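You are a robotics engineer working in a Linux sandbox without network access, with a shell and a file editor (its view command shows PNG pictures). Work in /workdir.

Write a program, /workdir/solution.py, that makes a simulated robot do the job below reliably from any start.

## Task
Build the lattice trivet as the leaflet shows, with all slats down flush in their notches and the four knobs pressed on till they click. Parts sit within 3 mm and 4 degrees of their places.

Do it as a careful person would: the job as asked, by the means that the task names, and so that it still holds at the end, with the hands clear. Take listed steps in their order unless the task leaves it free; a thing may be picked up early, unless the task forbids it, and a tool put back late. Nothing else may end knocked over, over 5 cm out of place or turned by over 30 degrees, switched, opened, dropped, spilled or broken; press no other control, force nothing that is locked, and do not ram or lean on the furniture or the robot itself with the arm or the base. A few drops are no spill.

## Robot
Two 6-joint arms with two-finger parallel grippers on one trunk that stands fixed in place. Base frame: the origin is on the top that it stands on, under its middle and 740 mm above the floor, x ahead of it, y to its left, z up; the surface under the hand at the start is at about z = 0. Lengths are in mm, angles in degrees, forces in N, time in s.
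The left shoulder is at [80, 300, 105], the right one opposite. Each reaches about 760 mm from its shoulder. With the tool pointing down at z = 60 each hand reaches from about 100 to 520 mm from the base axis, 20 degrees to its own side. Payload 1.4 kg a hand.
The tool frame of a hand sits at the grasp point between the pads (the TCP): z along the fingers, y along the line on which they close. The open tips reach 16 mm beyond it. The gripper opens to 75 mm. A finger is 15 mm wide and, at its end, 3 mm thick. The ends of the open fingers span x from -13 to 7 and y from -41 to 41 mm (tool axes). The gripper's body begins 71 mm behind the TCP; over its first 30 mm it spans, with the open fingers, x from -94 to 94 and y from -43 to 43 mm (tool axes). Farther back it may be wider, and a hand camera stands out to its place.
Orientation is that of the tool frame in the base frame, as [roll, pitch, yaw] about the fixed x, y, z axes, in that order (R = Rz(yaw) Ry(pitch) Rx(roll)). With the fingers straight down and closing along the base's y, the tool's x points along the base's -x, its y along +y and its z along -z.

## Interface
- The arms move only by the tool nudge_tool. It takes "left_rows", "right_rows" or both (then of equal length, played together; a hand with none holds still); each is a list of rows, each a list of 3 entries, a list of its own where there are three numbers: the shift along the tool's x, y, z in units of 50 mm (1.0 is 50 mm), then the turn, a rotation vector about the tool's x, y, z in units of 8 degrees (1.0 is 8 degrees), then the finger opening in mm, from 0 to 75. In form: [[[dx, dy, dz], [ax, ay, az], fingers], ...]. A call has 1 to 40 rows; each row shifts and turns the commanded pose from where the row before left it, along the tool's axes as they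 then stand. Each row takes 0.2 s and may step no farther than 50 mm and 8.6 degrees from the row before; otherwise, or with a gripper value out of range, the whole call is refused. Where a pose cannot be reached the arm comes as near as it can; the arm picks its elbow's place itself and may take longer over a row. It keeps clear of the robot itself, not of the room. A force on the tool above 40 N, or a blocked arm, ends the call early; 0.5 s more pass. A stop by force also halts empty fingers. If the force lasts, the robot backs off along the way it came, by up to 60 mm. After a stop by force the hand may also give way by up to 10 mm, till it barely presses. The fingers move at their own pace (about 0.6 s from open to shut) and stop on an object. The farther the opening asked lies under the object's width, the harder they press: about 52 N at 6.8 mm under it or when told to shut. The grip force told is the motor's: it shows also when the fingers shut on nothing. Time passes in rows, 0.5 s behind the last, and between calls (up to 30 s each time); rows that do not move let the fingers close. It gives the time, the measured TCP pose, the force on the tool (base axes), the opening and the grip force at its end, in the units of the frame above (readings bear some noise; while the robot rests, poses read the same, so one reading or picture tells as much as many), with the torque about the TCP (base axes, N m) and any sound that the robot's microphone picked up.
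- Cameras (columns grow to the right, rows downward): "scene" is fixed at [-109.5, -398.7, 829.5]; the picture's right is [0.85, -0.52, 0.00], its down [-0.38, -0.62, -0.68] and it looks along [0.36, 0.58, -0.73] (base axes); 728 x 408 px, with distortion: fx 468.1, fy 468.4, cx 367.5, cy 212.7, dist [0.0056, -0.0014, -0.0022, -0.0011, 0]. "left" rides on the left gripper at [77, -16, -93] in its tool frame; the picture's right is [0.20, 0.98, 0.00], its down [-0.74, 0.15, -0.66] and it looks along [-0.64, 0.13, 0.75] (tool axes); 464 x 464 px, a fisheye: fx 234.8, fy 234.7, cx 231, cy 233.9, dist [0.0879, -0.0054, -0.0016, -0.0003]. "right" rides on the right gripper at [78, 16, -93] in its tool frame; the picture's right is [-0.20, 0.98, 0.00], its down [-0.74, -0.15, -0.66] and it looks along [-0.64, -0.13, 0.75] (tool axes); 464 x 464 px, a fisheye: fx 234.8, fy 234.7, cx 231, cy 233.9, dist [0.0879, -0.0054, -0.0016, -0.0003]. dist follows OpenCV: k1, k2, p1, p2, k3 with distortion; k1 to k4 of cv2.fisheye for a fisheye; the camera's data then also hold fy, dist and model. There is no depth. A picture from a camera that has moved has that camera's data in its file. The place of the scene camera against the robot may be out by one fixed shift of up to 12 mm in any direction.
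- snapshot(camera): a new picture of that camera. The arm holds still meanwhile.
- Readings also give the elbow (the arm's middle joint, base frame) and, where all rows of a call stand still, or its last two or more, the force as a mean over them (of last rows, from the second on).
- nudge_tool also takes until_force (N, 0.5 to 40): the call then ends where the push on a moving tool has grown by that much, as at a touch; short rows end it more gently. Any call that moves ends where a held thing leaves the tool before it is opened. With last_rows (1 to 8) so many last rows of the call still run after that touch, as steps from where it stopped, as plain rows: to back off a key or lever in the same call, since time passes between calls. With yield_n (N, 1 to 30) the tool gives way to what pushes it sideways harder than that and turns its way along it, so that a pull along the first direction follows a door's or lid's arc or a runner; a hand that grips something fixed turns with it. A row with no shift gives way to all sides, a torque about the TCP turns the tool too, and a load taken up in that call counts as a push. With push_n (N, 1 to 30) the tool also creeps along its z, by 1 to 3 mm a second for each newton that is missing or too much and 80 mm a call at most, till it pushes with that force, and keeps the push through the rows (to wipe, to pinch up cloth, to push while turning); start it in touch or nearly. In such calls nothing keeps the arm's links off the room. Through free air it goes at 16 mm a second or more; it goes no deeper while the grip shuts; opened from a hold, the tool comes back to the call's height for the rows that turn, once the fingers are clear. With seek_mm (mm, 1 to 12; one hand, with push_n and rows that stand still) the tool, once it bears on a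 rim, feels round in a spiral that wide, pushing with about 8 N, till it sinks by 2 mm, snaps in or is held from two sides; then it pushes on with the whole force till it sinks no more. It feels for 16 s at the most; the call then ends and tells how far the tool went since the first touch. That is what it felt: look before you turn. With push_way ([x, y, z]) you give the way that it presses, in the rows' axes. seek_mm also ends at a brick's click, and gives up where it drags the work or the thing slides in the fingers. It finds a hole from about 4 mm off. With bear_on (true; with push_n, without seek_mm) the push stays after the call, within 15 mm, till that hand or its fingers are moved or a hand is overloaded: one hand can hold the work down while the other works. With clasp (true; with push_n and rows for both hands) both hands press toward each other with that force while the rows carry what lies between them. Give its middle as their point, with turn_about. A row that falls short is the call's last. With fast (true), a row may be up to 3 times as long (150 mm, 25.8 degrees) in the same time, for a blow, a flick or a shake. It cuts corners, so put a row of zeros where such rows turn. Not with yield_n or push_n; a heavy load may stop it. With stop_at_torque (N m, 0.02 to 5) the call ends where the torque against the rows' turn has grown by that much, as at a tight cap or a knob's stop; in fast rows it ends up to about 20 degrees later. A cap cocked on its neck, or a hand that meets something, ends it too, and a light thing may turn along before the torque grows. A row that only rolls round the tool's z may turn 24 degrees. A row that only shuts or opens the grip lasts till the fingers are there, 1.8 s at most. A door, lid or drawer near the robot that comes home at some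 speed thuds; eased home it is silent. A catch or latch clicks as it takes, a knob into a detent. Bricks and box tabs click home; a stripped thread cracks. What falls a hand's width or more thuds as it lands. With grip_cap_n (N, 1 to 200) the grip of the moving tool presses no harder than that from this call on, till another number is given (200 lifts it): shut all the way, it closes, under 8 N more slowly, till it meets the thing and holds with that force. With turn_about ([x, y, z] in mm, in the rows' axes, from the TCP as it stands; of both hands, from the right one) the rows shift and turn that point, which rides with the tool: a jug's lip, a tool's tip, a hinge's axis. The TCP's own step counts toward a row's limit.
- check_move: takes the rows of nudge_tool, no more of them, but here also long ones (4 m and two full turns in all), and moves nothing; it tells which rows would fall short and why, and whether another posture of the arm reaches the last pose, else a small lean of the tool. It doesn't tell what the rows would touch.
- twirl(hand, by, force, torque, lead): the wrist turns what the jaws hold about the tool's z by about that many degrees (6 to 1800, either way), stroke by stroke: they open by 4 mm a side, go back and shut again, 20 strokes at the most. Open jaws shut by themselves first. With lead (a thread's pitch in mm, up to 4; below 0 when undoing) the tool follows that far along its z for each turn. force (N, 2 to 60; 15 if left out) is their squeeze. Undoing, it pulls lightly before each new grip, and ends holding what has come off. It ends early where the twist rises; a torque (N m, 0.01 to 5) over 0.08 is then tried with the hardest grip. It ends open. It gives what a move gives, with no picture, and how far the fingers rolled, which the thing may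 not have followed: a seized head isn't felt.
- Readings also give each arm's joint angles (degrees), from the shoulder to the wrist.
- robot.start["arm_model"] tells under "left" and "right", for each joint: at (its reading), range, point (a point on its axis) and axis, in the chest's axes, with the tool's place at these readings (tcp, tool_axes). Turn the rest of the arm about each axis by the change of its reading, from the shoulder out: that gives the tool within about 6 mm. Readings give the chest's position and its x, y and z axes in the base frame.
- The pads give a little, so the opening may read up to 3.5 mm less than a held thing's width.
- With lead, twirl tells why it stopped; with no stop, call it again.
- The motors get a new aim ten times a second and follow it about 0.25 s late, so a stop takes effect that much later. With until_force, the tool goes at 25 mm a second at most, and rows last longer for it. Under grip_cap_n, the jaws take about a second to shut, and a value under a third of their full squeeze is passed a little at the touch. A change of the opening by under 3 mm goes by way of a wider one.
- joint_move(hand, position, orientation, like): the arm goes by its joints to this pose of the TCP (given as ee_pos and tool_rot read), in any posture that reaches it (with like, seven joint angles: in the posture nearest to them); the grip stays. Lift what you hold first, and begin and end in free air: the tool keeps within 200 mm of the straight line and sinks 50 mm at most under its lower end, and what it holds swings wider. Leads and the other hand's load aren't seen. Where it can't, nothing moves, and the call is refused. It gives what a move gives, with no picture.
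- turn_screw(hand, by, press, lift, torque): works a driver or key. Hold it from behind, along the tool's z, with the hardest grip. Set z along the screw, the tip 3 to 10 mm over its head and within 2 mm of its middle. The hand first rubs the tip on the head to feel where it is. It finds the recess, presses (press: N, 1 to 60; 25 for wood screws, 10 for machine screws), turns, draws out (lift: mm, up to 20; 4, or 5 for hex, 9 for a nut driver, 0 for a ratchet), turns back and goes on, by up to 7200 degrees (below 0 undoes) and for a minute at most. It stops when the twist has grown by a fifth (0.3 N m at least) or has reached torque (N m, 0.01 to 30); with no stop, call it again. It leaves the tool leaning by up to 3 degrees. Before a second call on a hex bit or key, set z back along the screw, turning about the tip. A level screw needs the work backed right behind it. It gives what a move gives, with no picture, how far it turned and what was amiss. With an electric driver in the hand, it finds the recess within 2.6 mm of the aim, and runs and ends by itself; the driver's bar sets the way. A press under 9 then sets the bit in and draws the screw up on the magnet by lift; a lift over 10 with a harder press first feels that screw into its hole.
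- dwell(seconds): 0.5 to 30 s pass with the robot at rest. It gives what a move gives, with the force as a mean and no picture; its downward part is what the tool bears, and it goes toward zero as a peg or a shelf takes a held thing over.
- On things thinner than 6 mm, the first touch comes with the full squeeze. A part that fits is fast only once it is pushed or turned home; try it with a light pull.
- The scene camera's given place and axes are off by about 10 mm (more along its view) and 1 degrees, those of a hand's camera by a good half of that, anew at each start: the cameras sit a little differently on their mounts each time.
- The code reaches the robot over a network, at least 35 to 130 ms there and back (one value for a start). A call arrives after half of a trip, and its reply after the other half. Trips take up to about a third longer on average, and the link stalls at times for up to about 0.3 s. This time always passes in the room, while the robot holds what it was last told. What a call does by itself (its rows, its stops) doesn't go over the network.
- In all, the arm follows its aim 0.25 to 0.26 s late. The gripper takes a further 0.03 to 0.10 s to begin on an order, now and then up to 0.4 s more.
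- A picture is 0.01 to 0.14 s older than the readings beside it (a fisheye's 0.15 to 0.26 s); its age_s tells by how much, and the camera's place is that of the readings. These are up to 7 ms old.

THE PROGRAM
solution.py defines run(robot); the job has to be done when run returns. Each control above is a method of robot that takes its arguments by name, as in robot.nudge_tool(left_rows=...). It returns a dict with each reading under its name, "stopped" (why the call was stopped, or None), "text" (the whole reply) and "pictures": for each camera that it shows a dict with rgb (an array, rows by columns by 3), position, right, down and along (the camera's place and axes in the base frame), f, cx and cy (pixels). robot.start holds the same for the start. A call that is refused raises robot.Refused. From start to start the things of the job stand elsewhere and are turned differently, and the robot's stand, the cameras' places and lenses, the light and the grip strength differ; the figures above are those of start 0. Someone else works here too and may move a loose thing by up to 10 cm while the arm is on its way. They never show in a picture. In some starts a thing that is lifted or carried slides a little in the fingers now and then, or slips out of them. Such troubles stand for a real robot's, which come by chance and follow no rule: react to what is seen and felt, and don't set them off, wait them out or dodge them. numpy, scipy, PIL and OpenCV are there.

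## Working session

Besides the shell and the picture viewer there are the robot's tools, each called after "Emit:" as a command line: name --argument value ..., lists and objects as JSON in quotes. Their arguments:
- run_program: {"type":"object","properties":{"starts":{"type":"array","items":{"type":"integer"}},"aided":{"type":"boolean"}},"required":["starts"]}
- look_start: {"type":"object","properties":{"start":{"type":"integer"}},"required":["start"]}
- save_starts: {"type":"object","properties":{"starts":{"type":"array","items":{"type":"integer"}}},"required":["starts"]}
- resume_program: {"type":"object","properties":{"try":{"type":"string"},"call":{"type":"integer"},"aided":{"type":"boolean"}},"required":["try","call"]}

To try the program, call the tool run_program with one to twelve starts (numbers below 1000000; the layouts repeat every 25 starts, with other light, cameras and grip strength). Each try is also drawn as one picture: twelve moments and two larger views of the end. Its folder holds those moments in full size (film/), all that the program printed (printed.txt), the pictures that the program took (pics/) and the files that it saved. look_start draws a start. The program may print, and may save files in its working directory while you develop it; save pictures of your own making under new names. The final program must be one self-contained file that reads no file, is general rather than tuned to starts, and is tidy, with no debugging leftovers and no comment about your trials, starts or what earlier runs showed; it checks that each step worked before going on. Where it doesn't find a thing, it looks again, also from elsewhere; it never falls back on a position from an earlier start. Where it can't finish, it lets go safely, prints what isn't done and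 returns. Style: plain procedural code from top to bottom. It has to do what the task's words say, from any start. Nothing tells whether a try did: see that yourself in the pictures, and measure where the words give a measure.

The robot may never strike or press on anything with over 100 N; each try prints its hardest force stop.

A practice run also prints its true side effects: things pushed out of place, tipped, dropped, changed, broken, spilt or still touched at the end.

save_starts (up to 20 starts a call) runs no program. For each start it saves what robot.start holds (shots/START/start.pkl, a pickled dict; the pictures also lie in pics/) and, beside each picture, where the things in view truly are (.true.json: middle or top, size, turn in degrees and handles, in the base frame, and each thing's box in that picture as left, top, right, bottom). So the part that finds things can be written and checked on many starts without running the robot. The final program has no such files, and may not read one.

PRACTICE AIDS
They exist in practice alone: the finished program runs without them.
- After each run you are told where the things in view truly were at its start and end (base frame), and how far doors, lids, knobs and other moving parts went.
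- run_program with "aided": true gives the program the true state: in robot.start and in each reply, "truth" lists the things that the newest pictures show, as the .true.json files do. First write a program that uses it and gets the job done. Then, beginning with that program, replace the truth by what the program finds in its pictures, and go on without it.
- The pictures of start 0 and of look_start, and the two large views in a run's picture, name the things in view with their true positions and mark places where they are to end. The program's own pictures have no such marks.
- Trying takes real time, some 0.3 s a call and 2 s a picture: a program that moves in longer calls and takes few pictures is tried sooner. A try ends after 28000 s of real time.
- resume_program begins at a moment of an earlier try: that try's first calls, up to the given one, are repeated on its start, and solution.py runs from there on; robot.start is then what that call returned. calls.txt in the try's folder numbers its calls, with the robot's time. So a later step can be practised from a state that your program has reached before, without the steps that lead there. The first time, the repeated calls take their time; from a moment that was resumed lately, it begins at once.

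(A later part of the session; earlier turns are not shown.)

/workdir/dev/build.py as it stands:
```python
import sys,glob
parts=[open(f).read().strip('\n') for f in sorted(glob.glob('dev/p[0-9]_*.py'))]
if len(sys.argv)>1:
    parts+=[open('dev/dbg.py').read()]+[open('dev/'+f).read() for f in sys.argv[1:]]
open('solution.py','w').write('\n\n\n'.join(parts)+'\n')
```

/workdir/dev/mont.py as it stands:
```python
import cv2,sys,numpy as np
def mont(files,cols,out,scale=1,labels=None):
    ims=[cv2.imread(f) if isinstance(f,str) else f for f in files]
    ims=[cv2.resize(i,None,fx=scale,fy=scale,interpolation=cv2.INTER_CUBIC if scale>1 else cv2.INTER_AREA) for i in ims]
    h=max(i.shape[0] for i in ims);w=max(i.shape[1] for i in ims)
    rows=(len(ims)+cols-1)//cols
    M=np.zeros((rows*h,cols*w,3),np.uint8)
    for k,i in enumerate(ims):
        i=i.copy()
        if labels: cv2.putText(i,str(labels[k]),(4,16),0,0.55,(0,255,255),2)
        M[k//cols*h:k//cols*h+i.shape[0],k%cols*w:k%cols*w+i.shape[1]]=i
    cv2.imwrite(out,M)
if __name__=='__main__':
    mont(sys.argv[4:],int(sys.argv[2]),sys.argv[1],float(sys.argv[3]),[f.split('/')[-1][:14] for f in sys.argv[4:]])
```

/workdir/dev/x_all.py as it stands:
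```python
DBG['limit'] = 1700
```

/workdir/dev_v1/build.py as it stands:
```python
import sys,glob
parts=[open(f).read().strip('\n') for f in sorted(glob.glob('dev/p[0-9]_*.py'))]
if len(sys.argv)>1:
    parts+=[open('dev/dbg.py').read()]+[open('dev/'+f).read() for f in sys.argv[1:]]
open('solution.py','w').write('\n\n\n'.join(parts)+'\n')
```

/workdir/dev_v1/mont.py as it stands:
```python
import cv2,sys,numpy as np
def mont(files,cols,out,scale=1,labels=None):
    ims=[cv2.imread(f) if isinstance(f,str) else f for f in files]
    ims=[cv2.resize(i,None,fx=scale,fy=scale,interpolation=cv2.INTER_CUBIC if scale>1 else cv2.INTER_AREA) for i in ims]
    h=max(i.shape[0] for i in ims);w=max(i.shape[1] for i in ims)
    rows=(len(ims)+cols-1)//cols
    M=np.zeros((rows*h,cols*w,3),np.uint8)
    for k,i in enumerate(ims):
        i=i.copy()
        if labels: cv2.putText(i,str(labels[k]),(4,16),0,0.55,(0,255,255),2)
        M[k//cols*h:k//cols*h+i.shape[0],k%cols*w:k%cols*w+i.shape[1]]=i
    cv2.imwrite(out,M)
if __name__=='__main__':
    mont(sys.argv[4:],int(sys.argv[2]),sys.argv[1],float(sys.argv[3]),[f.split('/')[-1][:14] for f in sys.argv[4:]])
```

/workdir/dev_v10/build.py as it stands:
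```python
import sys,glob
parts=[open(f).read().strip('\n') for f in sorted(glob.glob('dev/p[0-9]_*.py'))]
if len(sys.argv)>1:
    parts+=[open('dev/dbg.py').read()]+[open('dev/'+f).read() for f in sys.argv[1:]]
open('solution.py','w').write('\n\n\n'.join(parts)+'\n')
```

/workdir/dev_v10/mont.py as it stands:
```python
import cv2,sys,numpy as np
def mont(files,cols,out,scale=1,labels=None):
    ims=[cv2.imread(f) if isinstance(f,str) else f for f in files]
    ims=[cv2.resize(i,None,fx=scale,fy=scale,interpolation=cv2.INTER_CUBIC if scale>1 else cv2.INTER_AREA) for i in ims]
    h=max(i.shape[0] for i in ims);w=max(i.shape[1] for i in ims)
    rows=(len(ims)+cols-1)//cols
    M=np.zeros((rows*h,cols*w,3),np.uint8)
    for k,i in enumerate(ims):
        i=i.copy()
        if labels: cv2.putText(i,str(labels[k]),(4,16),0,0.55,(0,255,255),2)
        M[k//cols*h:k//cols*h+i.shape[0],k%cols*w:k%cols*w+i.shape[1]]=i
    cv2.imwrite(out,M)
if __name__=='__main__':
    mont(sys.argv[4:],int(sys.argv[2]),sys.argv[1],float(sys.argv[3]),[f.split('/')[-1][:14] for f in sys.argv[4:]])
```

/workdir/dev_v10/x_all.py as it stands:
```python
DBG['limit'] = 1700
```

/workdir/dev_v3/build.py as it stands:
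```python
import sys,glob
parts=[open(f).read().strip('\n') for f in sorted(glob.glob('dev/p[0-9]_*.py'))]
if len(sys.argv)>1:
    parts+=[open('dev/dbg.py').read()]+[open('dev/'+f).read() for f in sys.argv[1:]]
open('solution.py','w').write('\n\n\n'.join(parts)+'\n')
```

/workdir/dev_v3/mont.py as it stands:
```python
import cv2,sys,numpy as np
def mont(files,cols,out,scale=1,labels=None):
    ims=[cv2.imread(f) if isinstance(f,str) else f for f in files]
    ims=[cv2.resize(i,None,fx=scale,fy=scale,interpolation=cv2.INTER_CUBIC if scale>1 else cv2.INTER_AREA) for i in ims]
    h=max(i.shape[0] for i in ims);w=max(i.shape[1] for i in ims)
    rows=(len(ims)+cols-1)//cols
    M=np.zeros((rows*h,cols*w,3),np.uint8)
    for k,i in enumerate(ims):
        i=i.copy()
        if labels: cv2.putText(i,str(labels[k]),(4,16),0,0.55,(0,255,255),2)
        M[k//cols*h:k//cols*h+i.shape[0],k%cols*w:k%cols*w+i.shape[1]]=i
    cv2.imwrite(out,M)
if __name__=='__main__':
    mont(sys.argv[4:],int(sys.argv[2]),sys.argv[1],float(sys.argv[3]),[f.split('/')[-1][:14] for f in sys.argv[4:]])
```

View /workdir/dev/a.png

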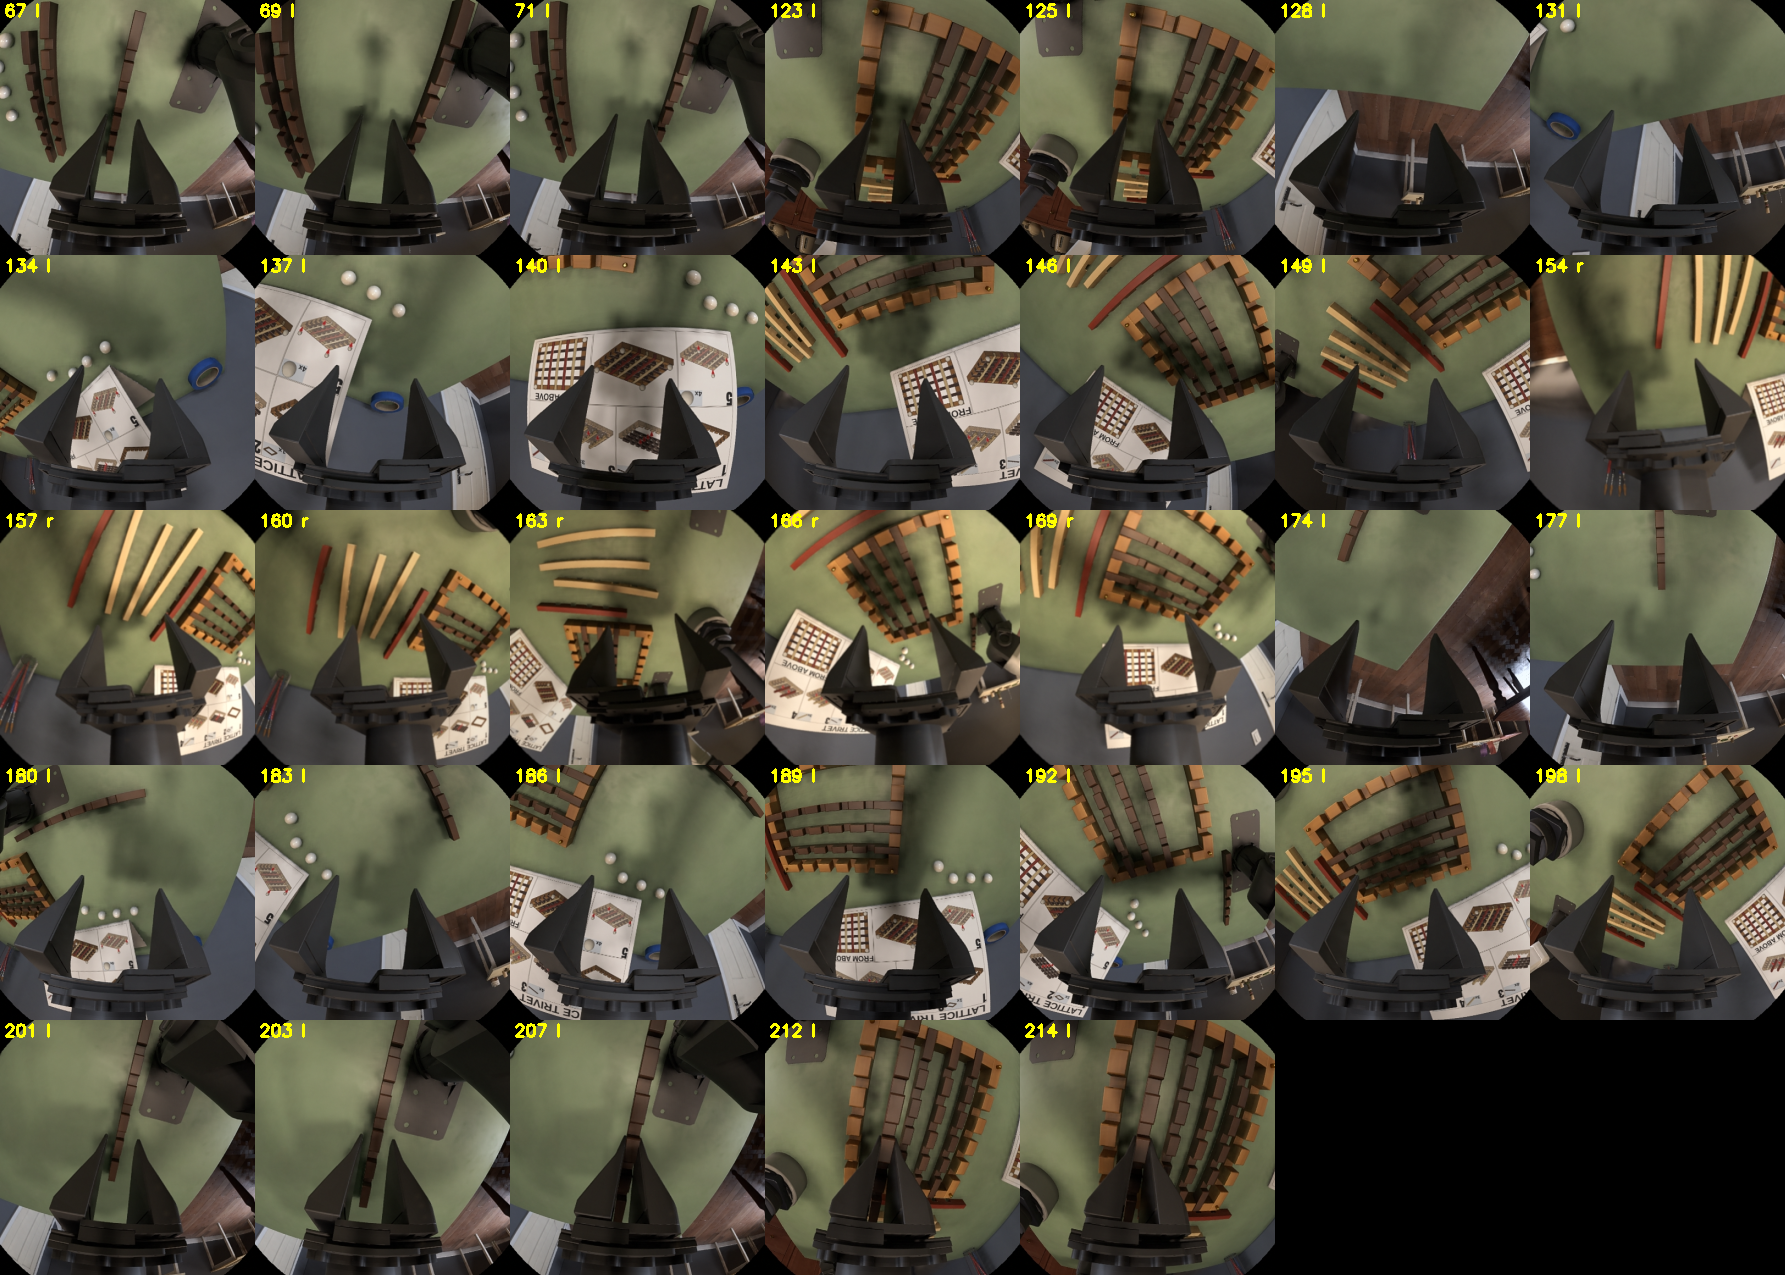

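```bash
cd /workdir; export OMP_NUM_THREADS=1 OPENBLAS_NUM_THREADS=1; cat dev/dbg.py | head -120; cat dev/lg.sh; cat dev/env.py; ls runs/034_start514 | grep -v '^v0' | head
```

```text
# ================================================================ practice only
import pickle, traceback, time, copy, builtins
np.set_printoptions(precision=2, suppress=True, linewidth=200)
LOG, DBG = [], {'clock': 0, 'n': 0, 'calls': 0, 'cell': None, 'pics': 0}
TXT = open('log.txt', 'w')


def print(*a):
    builtins.print('%4.0f c%d' % (DBG['clock'], DBG['calls']), *a, file=TXT, flush=True)


def note(tag, **kw):
    LOG.append((tag, copy.deepcopy(kw)))


def save_log():
    pickle.dump(LOG, open('log.pkl', 'wb'))


def slim(view):
    return {k: view[k] for k in ('pose', 'dist', 'model', 'f', 'fy', 'cx', 'cy', 'opening', 'id', 'read q') if k in view}


def state(cell):
    return {k: ({a: b for a, b in v.items() if a != 'robot'} if k in ('left', 'right') else v) for k, v in cell.items() if k not in ('map', 'weight')}


class Spy:
    def __init__(self, robot):
        self.robot, self.start, self.Refused = robot, robot.start, robot.Refused

    def __getattr__(self, name):
        def call(**kw):
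            DBG['calls'] += 1
            if DBG['clock'] > DBG.get('limit', 1500): raise RuntimeError('time is up')
            r = getattr(self.robot, name)(**kw)
            DBG['clock'] = r.get('clock', DBG['clock'])
            DBG['last'] = r
            if name == 'snapshot':
                p = r['pictures'][kw['camera']]
                p['id'] = DBG['pics'] = DBG['calls']
                cv2.imwrite('v%04d.png' % p['id'], p['rgb'][..., ::-1])
                if r.get('truth'): note('truth', id=p['id'], things=r['truth'])
            if name == 'check_move' and 'short' in r['text'] and not DBG.get('quiet'): print('   check:', r['text'][-200:])
            keys = set(r) - DBG.setdefault('keys', set(self.start))
            if keys: print('   KEYS', {k: str(r[k])[:80] for k in keys}); DBG['keys'] |= keys
            if r.get('stopped'): print('   STOP', r['stopped'])
            extra = [l for l in r['text'].split('\n') if any(w in l.lower() for w in ('sound', 'click', 'thud', 'heard', 'short', 'left the', 'seek', 'sank', 'slip', 'microphone'))]
            if extra and name != 'check_move': print('   TEXT', extra)
            return r
        return call


def traced(name, after):
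    f = globals().get(name)
    if f is None: return

    def g(*a, **k):
        t = time.process_time()
        try:
            r = f(*a, **k)
        except Trouble as e:
            print(name, 'TROUBLE', e)
            raise
        DBG['cpu'] = time.process_time() - t
        after(r, *a, **k)
        return r
    globals()[name] = g


def place_text(T):
    return '(%.0f,%.0f,%.0f)' % (*T[:2, 3], yaw_of(T))


def grip_text(g):
    return 'x%d/l%d' % (round((g @ [-2.5, 0, 9, 1])[0]), round(gap(inv(DOWN) @ g)[4]))


def _follow(r, arm, path, free=True):
    print('   move', len(path), 'z%.0f' % tool_pose(arm, arm['goal'])[2, 3], 'miss', gap(arm['pose'], tool_pose(arm, arm['goal'])), 'F', r[arm['name'] + '_contact_force'], 'w', arm['width'])
    note('move', id=DBG['calls'], arm=arm['name'], path=np.array(path), q=arm['q'], lag=arm['lag'], free=free)


def _fit(r, view, outline, T, spread, reaches=None):
    if 'id' in view:
        pts = outline(inv(r[0])[:3, 3])[0]
        note('fit', view=slim(view), T0=T, T=r[0], hits=r[1], share=r[2], pts=pts.astype(np.float16))
        print('      fit v%d n%d hits %d share %.2f' % (view['id'], len(pts), r[1], r[2]), gap(inv(T) @ r[0]))


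def _state(r, cell, *a, **k):
    DBG['cell'] = cell
    note('state', id=DBG['calls'], cell=state(cell), map=(cell['map'] * 255).astype(np.uint8) if DBG.get('maps') else None)


def _list(r, cell):
    DBG['cell'] = cell
    print('   parts', ' '.join('%s%s%.2f' % (p['kind'][0], place_text(p['pose']), p.get('match', 0)) for p in cell['parts']), 'cpu %.1f' % DBG['cpu'])
    im = (cell['map'] @ np.array([[60, 90, 60], [255, 255, 255], [0, 255, 255], [0, 128, 255], [255, 0, 0], [0, 0, 255]], np.float32)).astype(np.uint8)
    for p in cell['parts']:
        a, b = [tuple(int(v) for v in np.round((x[:2] - MAP[0, 0, :2]) / CELL)[::-1]) for x in apply(p['pose'], [[-LENGTH[p['kind']] / 2, 0, 0], [LENGTH[p['kind']] / 2, 0, 0]])]
        cv2.line(im, a, b, (255, 0, 255), 1)
    cv2.imwrite('m%04d.png' % DBG['calls'], im[::-1, ::-1])


traced('follow', _follow)
traced('fit_outline', _fit)
traced('list_parts', _list)
traced('survey', lambda r, cell, arm: (print('KNOWN', arm['name'], arm['errors'], 'cam', gap(arm['camera'], arm['given camera']), 'frame', place_text(cell['frame']), 'leaflet', place_text(cell['leaflet']), 'cpu %.1f' % DBG['cpu']), _state(r, cell)))
traced('plan_fetch', lambda p, cell, kind, place, parts: p and print('PLAN', kind, p['arm']['name'], place_text(p['pose']), grip_text(p['grip']), 'cost %.0f' % p['cost'], p['final'], 'cpu %.1f' % DBG['cpu']))
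traced('take', lambda *a: None)
traced('feel_table', lambda r, arm, T, grip: print('  TABLE %.1f' % r[2, 3], 'at', place_text(r)))
traced('press_knob', lambda r, cell, place, target: print('  PRESSED', cell['left']['clicked']))
traced('grasp', lambda r, arm, part, grip: print('TAKEN', part['kind'], arm['width'], gap(arm['load']['pose'], inv(grip))))
traced('lift', _state)
traced('even_out', lambda r, cell, place, along: print('EVENED', along))
traced('colour_share', lambda r, view, kind, T: print('      colour', kind, '%.2f seen %.2f' % r))
traced('see_both', lambda r, cell, place, *a, **k: (print('  MISS', r[1], 'frame', place_text(cell['frame']), 'load', gap(inv(cell['left']['load']['pose']), DOWN)), _state(r, cell)))
#!/bin/bash
# lg.sh RUN from to [pattern to drop] : log lines
awk -v a=$2 -v b=$3 '{c=substr($2,2)+0; if (c>=a && c<=b) print}' runs/$1/log.txt | grep -v "${4:-   move\|fit v}" | cut -c1-${W:-200}
import sys,glob,json,pickle,time; sys.path.insert(0,'dev')
for f in sorted(glob.glob('dev/p[0-9]_*.py')): exec(compile(open(f).read(),f,'exec'),globals())
from mont import mont
np.set_printoptions(precision=2, suppress=True, linewidth=200)
def draw(view,uv,scale=2,col=(0,255,255),im=None):
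    if im is None: im=cv2.resize(np.ascontiguousarray(view['rgb'][...,::-1]).astype(np.uint8),None,fx=scale,fy=scale,interpolation=cv2.INTER_CUBIC)
    for u,v in np.reshape(uv,(-1,2)):
        x,y=int(round((u+.5)*scale-.5)),int(round((v+.5)*scale-.5))
        if 0<=x<im.shape[1] and 0<=y<im.shape[0]: im[y,x]=col; im[y,min(x+1,im.shape[1]-1)]=col
    return im
def truth(n):
    th={}
    for k in (n%25,n%25+25):
        for f in glob.glob('shots/%d/pics/*.true.json'%k):
            for t in json.load(open(f))['things']: th[(t['name'],tuple(t['centre']))]=t
    for d in glob.glob('runs/011_start*'):
        if int(d.split('start')[1])%25==n%25:
            for tag,e in pickle.load(open(d+'/log.pkl','rb'))[:9]:
                for t in (e.get('truth') or []): th[(t['name'],tuple(t['centre']))]=t
    return list(th.values())
calls.txt
film
film.png
log.pkl
log.txt
m0031.png
m0034.png
m0063.png
m0067.png
m0070.png
```

```bash
cd /workdir; export OMP_NUM_THREADS=1 OPENBLAS_NUM_THREADS=1; for r in 034_start514 034_start521 033_start453; do echo $r; grep -n "part:\| parts \|PLAN" runs/$r/log.txt | cut -d: -f2- | awk '/no .* part is/{f=1} {a[NR]=$0} f&&!d{for(i=NR-16;i<=NR;i++) print substr(a[i],1,130); d=NR} d&&NR>d&&NR<=d+2{print substr($0,1,130)}'; done
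```

```text
034_start514

  49 c31    parts l(238,470,88)0.82 l(152,460,75)0.81 l(270,458,90)0.78 l(315,445,85)0.74 p(345,-132,175)0.50 p(268,-50,0)0.49 p(2
  49 c31 PLAN long left (238,470,88) x-19/l0 cost 3 True cpu 0.2
  61 c34    parts l(270,458,90)0.80 l(238,468,88)0.80 l(318,452,85)0.70 l(152,462,75)0.64 p(345,-132,175)0.50 p(268,-50,0)0.49 p(2
  61 c34 PLAN long left (237,468,88) x-19/l0 cost -19 True cpu 0.2
 108 c60 PLAN long left (270,458,90) x-19/l0 cost 3 True cpu 0.1
 116 c63    parts l(315,442,85)0.74 l(272,458,90)0.74 l(152,462,75)0.49 p(345,-132,175)0.50 p(268,-50,0)0.49 p(265,-88,2)0.46 r(23
 116 c63 PLAN long left (271,456,89) x-19/l0 cost -19 True cpu 0.1
 119 c65 long part: the long part has gone
 122 c67    parts l(318,450,85)0.77 l(152,462,75)0.47 p(345,-132,175)0.50 p(268,-50,0)0.49 p(265,-88,2)0.46 r(235,10,0)0.94 k(360,
 122 c67 PLAN long left (318,450,85) x-19/l0 cost 3 True cpu 0.1
 126 c70    parts l(318,450,85)0.76 l(158,465,78)0.45 p(345,-132,175)0.50 p(268,-50,0)0.49 p(265,-88,2)0.46 r(235,10,0)0.94 k(362,
 126 c70 PLAN long left (316,444,84) x-19/l0 cost -19 True cpu 0.1
 169 c94 PLAN long left (158,465,78) x-19/l0 cost 16 True cpu 0.0
 176 c97    parts l(155,465,75)0.76 p(345,-132,175)0.50 p(268,-50,0)0.49 p(265,-88,2)0.46 r(235,10,0)0.94 k(362,342,0)1.32 k(360,4
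 176 c97 PLAN long left (154,462,76) x-19/l0 cost -20 True cpu 0.0
 224 c123 long part: no long part is in sight and within reach
 228 c125    parts p(345,-132,175)0.50 p(268,-50,0)0.49 p(265,-88,2)0.46 r(235,10,0)0.94 k(362,342,0)1.32 k(360,400,0)1.24 k(485,4
 267 c149    parts l(238,550,90)0.87 p(268,-50,0)0.69 p(350,-132,175)0.61 p(265,-85,2)0.61 r(238,12,0)0.94 r(345,-212,15)0.51 k(36
034_start521



  50 c31    parts l(210,465,82)0.75 l(272,418,85)0.73 l(148,325,92)0.65 l(328,408,90)0.65 p(252,-175,0)0.41 p(295,-82,7)0.40 r(310
  50 c31 PLAN long left (210,465,82) x-19/l0 cost 5 True cpu 0.2
  63 c34    parts l(210,468,82)0.78 l(272,420,85)0.74 l(148,325,95)0.65 l(330,412,88)0.54 p(252,-175,0)0.45 p(295,-82,7)0.45 r(310
  63 c34 PLAN long left (209,460,83) x-19/l0 cost -19 True cpu 0.2
 106 c58 PLAN long left (272,420,85) x-19/l0 cost 5 True cpu 0.1
 114 c61    parts l(272,420,85)0.76 l(330,410,90)0.66 l(145,330,95)0.51 p(252,-175,0)0.45 p(295,-82,7)0.45 r(310,-32,178)0.66 k(40
 114 c61 PLAN long left (272,415,85) x-19/l0 cost -19 True cpu 0.1
 158 c85 PLAN long left (330,410,90) x-19/l0 cost 9 True cpu 0.1
 166 c88    parts l(330,412,88)0.69 l(145,330,95)0.45 p(252,-175,0)0.45 p(295,-82,7)0.45 r(310,-32,178)0.66 k(400,352,0)1.27 k(398
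 166 c88 PLAN long left (329,407,89) x-19/l0 cost -18 True cpu 0.1
 207 c110 PLAN long left (145,330,95) x100/l4 cost 54 False cpu 0.1
 216 c113    parts l(150,312,92)0.41 p(252,-175,0)0.45 p(295,-82,7)0.45 r(310,-32,178)0.66 k(400,352,0)1.27 k(398,428,0)1.21 k(395
 216 c113    parts p(252,-175,0)0.45 p(295,-82,7)0.45 r(310,-32,178)0.66 k(400,352,0)1.27 k(398,428,0)1.21 k(395,305,0)1.19 k(415,
 216 c113 long part: no long part is in sight and within reach
 216 c114    parts p(252,-175,0)0.45 p(295,-82,7)0.45 r(310,-32,178)0.66 k(400,352,0)1.27 k(398,428,0)1.21 k(395,305,0)1.19 k(415,
 254 c138    parts p(295,-78,5)0.64 p(258,-168,5)0.45 p(248,-122,0)0.42 r(310,-30,175)0.91 r(235,-238,162)0.49 k(398,430,0)1.23 k(
033_start453
 176 c96    parts l(408,470,92)0.79 l(132,550,112)0.45 p(255,8,0)0.71 p(242,-75,7)0.67 p(280,-28,0)0.63 r(268,52,0)0.99 r(150,-138
 176 c96 PLAN long left (407,467,93) x-19/l0 cost -18 True cpu 0.1
 212 c116 PLAN long left (132,550,112) x-19/l0 cost 17 True cpu 0.0
 221 c119    parts l(138,545,115)0.71 p(255,8,0)0.71 p(242,-75,7)0.67 p(280,-28,0)0.63 r(268,52,0)0.99 r(150,-138,0)0.68 k(448,515
 221 c119 PLAN long left (139,542,114) x-19/l0 cost -19 True cpu 0.0
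 260 c141 PLAN pale left (255,8,0) x1/l5 cost 6 True cpu 0.2
 266 c144    parts p(240,-72,7)0.96 p(250,10,0)0.89 p(280,-25,0)0.82 r(265,55,0)0.95 r(152,-138,0)0.80 k(448,515,0)1.17 k(330,522,
 266 c144 PLAN pale left (253,9,-1) x1/l5 cost -19 True cpu 0.2
 309 c170 PLAN pale left (280,-25,0) x-35/l0 cost 2 True cpu 0.1
 313 c173    parts p(238,-72,7)0.97 p(282,-25,178)0.88 r(268,55,178)0.85 r(152,-135,0)0.84 k(330,522,0)1.17 k(448,515,0)1.16 k(452
 313 c173 PLAN pale left (279,-24,-1) x-35/l0 cost -19 True cpu 0.1
 346 c193 PLAN pale left (238,-72,7) x-35/l0 cost 3 True cpu 0.0
 350 c196    parts p(245,-68,7)0.89 r(152,-132,0)0.96 r(268,58,178)0.73 k(448,515,0)1.16 k(330,522,0)1.16 k(452,460,0)1.12 k(358,4
 350 c196 PLAN pale left (240,-69,7) x-35/l0 cost -18 True cpu 0.1
 354 c198 pale part: the pale part has gone
 356 c200    parts r(152,-132,0)0.97 r(268,58,178)0.68 k(448,515,0)1.16 k(330,522,0)1.16 k(452,460,0)1.12 k(358,455,0)0.99 cpu 0.3
 356 c200 pale part: no pale part is in sight and within reach
 356 c201    parts r(152,-132,0)0.96 r(268,58,178)0.65 k(448,515,0)1.16 k(330,522,0)1.16 k(452,460,0)1.12 k(358,455,0)0.98 cpu 0.3
 395 c225    parts p(265,-8,12)0.84 r(270,52,0)0.93 r(152,-138,178)0.75 k(358,460,0)1.19 k(330,525,0)1.19 k(452,465,0)1.16 k(448,5
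```

```bash
cd /workdir; export OMP_NUM_THREADS=1 OPENBLAS_NUM_THREADS=1; W=150 dev/lg.sh 034_start521 110 175 '   move' | grep -v 'fit v1[123][0-9] n[0-9][0-9][0-9][0-9]' | head -70; python3 - <<'E'
import sys,glob; sys.path.insert(0,'dev')
from mont import mont
d='runs/034_start521/'
fs=[d+'v0113.png',d+'m0113.png',d+'m0138.png']+[f for f in sorted(glob.glob(d+'v*.png')) if 138<int(f[-8:-4])<160][:5]
mont(fs,4,'dev/a.png',1,[f[-9:-4] for f in fs])
E
```

```text
 207 c110       fit v110 n484 hits 213 share 0.79 [ 0.55 -0.13  0.24  0.01 -0.12 -0.06]
 207 c110       fit v110 n484 hits 207 share 0.77 [-0.3  -0.09  0.15 -0.04  0.49  0.03]
 207 c110       colour long 0.84 seen 0.52
 207 c110 PLACED long [ 0.55 -0.13  0.24  0.01 -0.12 -0.06]
 207 c110 BUILT long
 207 c110 PLAN long left (145,330,95) x100/l4 cost 54 False cpu 0.1
 216 c113    parts l(150,312,92)0.41 p(252,-175,0)0.45 p(295,-82,7)0.45 r(310,-32,178)0.66 k(400,352,0)1.27 k(398,428,0)1.21 k(395,305,0)1.19 k(415,49
 216 c113       fit v113 n523 hits 0 share 0.00 [-0.  0.  0. -0.  0.  0.]
 216 c113       fit v113 n524 hits 0 share 0.00 [ 0.19  0.25 -0.   -0.    0.    0.06]
 216 c113       colour long 0.00 seen 0.07
 216 c113   SEEN long None [0]
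 216 c113       fit v113 n532 hits 0 share 0.00 [ 0. -0.  0.  0. -0. -0.]
 216 c113       fit v113 n533 hits 0 share 0.00 [-0.  0.  0. -0.  0. -0.]
 216 c113       colour long 0.00 seen 0.13
 216 c113   SEEN long None [0]
 216 c113    parts p(252,-175,0)0.45 p(295,-82,7)0.45 r(310,-32,178)0.66 k(400,352,0)1.27 k(398,428,0)1.21 k(395,305,0)1.19 k(415,492,0)1.16 cpu 0.9
 216 c113 long part: no long part is in sight and within reach
 216 c114    parts p(252,-175,0)0.45 p(295,-82,7)0.45 r(310,-32,178)0.66 k(400,352,0)1.27 k(398,428,0)1.21 k(395,305,0)1.19 k(415,492,0)1.16 cpu 0.8
 254 c138    parts p(295,-78,5)0.64 p(258,-168,5)0.45 p(248,-122,0)0.42 r(310,-30,175)0.91 r(235,-238,162)0.49 k(398,430,0)1.23 k(400,355,0)1.19 k(412
 254 c138 KNOWN left [ 0.17 -0.56  0.09 -0.21  2.82 -4.34 -0.64  0.27 -0.09] cam [ 3.96  0.45  1.26  0.27 -0.09 -0.6 ] frame (299,130,88) leaflet (448
 287 c158       fit v143 n166 hits 149 share 0.90 [-1.02 -0.78  2.72 -0.3  -0.29 -0.19]
 287 c158       fit v146 n2250 hits 1100 share 0.76 [-1.5   1.14  3.6  -0.1  -1.12 -1.18]
 287 c158       fit v146 n2219 hits 731 share 0.45 [ 2.81 -2.05  0.03 -0.2   0.06 -0.89]
 287 c158       fit v149 n2232 hits 881 share 0.76 [-2.51  1.47  4.83 -0.17 -1.26 -1.51]
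 287 c158       fit v149 n2232 hits 880 share 0.76 [ 1.49  0.61  1.3  -0.28  0.22  0.27]
 287 c158       fit v152 n2263 hits 928 share 0.79 [-2.24  3.69  4.08  0.75 -1.64 -1.35]
 287 c158       fit v152 n2263 hits 929 share 0.79 [ 1.46  2.66  8.71  3.5  -3.87  0.88]
 287 c158       fit v155 n2270 hits 1570 share 0.74 [ 0.2   4.2   3.26  0.4  -1.86 -1.51]
 287 c158       fit v155 n2270 hits 1574 share 0.74 [ 1.4   0.55 -0.33 -1.44 -0.21 -0.26]
 287 c158       fit v158 n2113 hits 1484 share 0.77 [ 0.47  3.66  4.3   0.32 -1.71 -1.41]
 287 c158       fit v158 n2110 hits 1485 share 0.77 [ 0.86  0.17  0.19 -0.93  0.02  0.08]
 287 c158       fit v146 n2250 hits 1100 share 0.76 [-0.88  2.19 -2.19  0.22  0.23  0.27]
 287 c158       fit v146 n2219 hits 706 share 0.44 [ 4.82 -1.9  -1.45  0.64 -0.37 -0.87]
 287 c158       fit v149 n2232 hits 881 share 0.76 [-0.67  0.45  0.04 -0.19  0.12 -0.05]
 287 c158       fit v149 n2232 hits 883 share 0.76 [ 1.85 -0.02  1.28 -1.23 -0.52  0.03]
 287 c158       fit v152 n2263 hits 933 share 0.79 [ 1.52  0.11  1.77  0.27 -0.32  0.11]
 287 c158       fit v152 n2263 hits 927 share 0.79 [ 1.37  2.97  9.43  3.69 -4.39  0.94]
 287 c158       fit v155 n2270 hits 1581 share 0.74 [ 0.36 -0.61  0.17 -0.05 -0.26 -0.29]
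 287 c158       fit v155 n2270 hits 1577 share 0.74 [ 1.38  0.54 -0.31 -1.42 -0.22 -0.24]
 287 c158       fit v158 n2113 hits 1484 share 0.77 [ 0.14  0.3   0.01  0.13 -0.08 -0.18]
 287 c158       fit v158 n2113 hits 1491 share 0.77 [ 0.76  0.22  0.71 -0.58 -0.14  0.13]
 287 c158    parts l(118,242,92)0.53 p(260,-160,2)0.94 p(250,-122,0)0.94 p(298,-72,5)0.84 r(238,-235,158)0.94 r(312,-28,175)0.81 k(400,428,0)1.04 k(40
 287 c158 KNOWN right [ 0.74  0.69 -0.94  1.28  0.92 -0.71 -0.07 -0.09 -0.85] cam [-0.31  4.13 -1.01  0.3   0.29  0.19] frame (299,130,88) leaflet (44
 287 c158 PLAN long left (118,242,-88) x100/l12 cost 57 False cpu 0.1
 303 c163    parts l(118,232,92)0.71 p(260,-160,2)0.94 p(250,-122,0)0.94 p(298,-72,5)0.84 r(238,-235,158)0.94 r(312,-28,175)0.81 k(400,428,0)1.04 k(40
 303 c163       fit v163 n2093 hits 1132 share 0.80 [-1.08  2.14  2.92 -0.    0.52 -0.63]
 303 c163       fit v163 n2093 hits 1123 share 0.79 [ 0.43  0.67  0.94  0.01  0.51 -0.62]
 303 c163       fit v163 n540 hits 273 share 0.72 [ 0.86 -0.52  1.83  0.03  0.28 -0.2 ]
 303 c163       fit v163 n540 hits 273 share 0.72 [-0.13 -0.52  1.86  0.03  0.28 -0.2 ]
 303 c163       colour long 0.81 seen 0.67
 303 c163   SEEN long (0, '(118,232,92)', np.float64(1.8)) [0]
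 303 c163 PLAN long left (118,232,-88) x100/l12 cost 21 False cpu 0.1
 307 c165       fit v165 n537 hits 242 share 0.75 [-0.21  0.35  0.68 -0.09 -0.19 -0.29]
 307 c165       fit v165 n537 hits 242 share 0.75 [-0.21  0.35  0.68 -0.09 -0.19 -0.29]
 307 c165       colour long 0.82 seen 0.60
 307 c165   SEEN long (0, '(117,232,-88)', np.float64(2.5)) [0]
 312 c167    fingers left 11.2
 312 c167 TAKEN long 11.2 [ 1.02  0.    0.05 -0.   -0.11  0.  ]
 315 c169       fit v169 n535 hits 172 share 0.73 [ 0.24  0.34 -0.69 -0.04 -0.43 -0.06]
 315 c169       fit v169 n535 hits 172 share 0.73 [ 0.24  0.34 -0.69 -0.04 -0.43 -0.06]
 315 c169    LOAD [100.4   -0.24  20.89   0.03  12.55   0.07]
 317 c170   HANGS [100.4   -0.24  20.89   0.03  12.55   0.07]
 320 c173    parts p(260,-160,2)0.94 p(250,-122,0)0.94 p(295,-75,5)0.64 r(238,-235,158)0.94 r(312,-32,178)0.73 k(400,428,0)1.04 k(402,352,0)1.03 k(395
 320 c173       fit v173 n535 hits 168 share 0.72 [-0.09  0.26 -0.14 -0.03 -0.24 -0.05]
 320 c173       fit v173 n535 hits 168 share 0.72 [-0.09  0.26 -0.14 -0.03 -0.24 -0.05]
 320 c173    LOAD [100.58  -0.18  20.61   0.02  12.79   0.06]
```

View /workdir/dev/a.png

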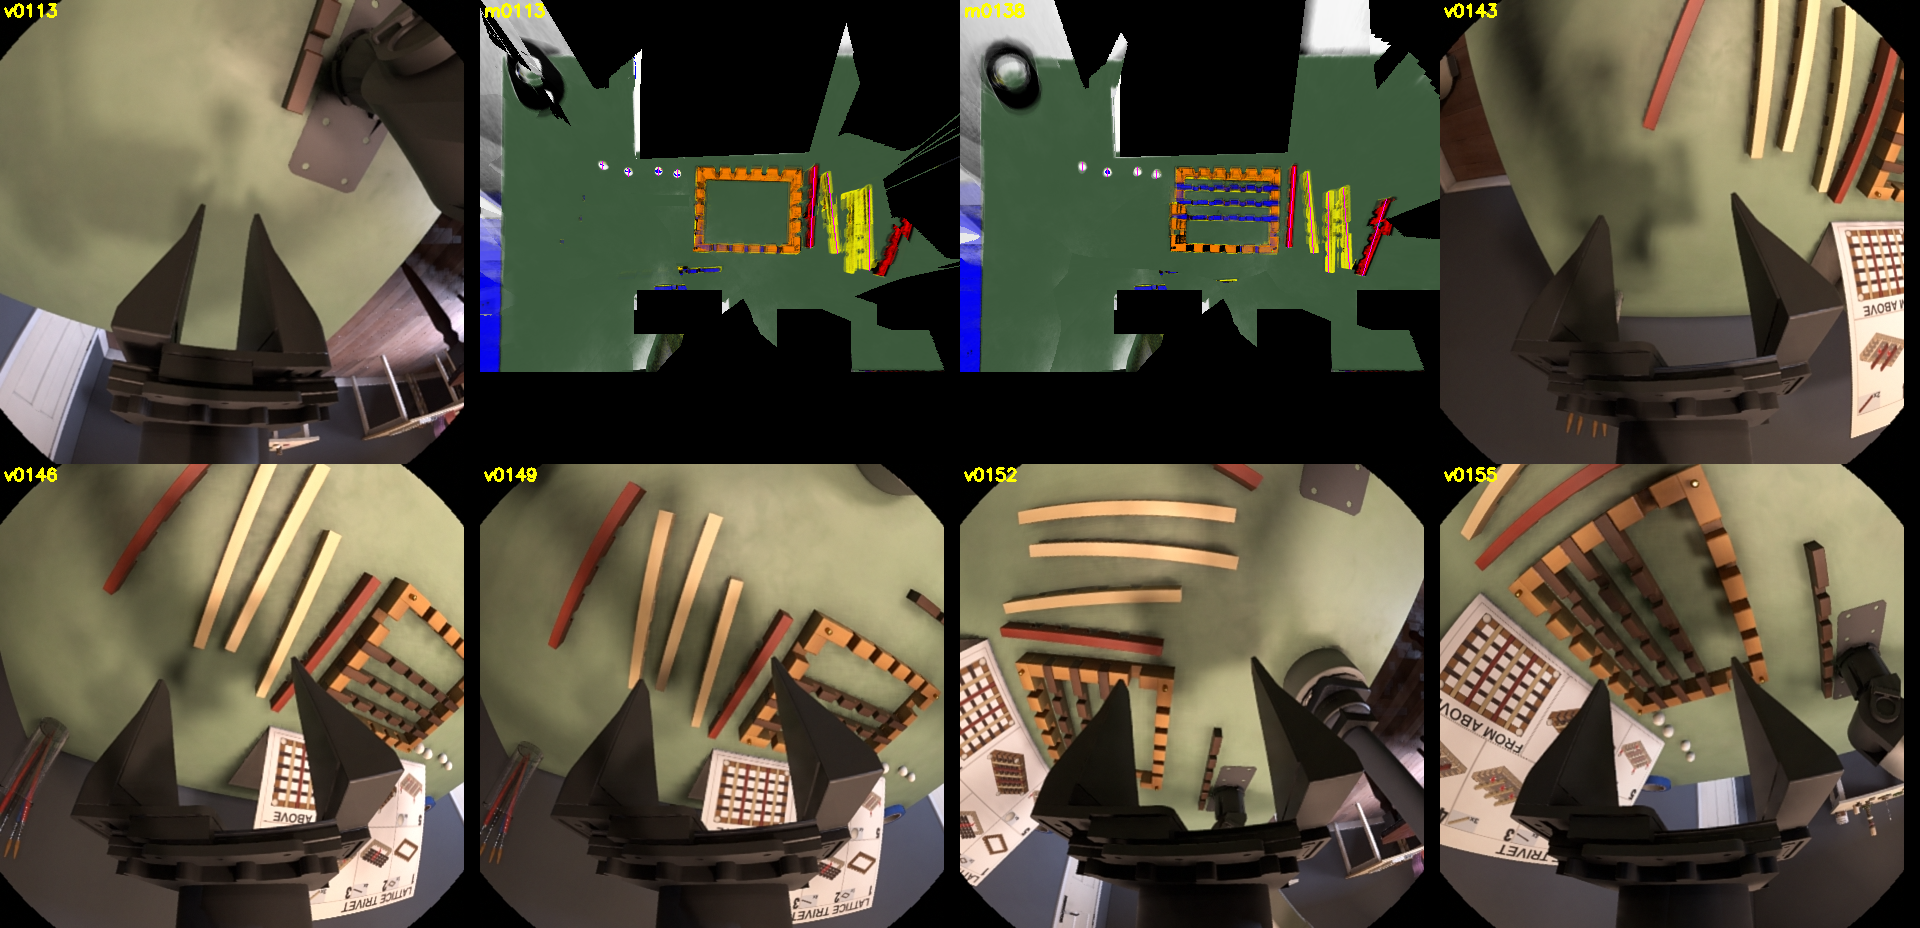

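```bash
cd /workdir; python3 dev/build.py x_all.py
```

```text
(no output)
```

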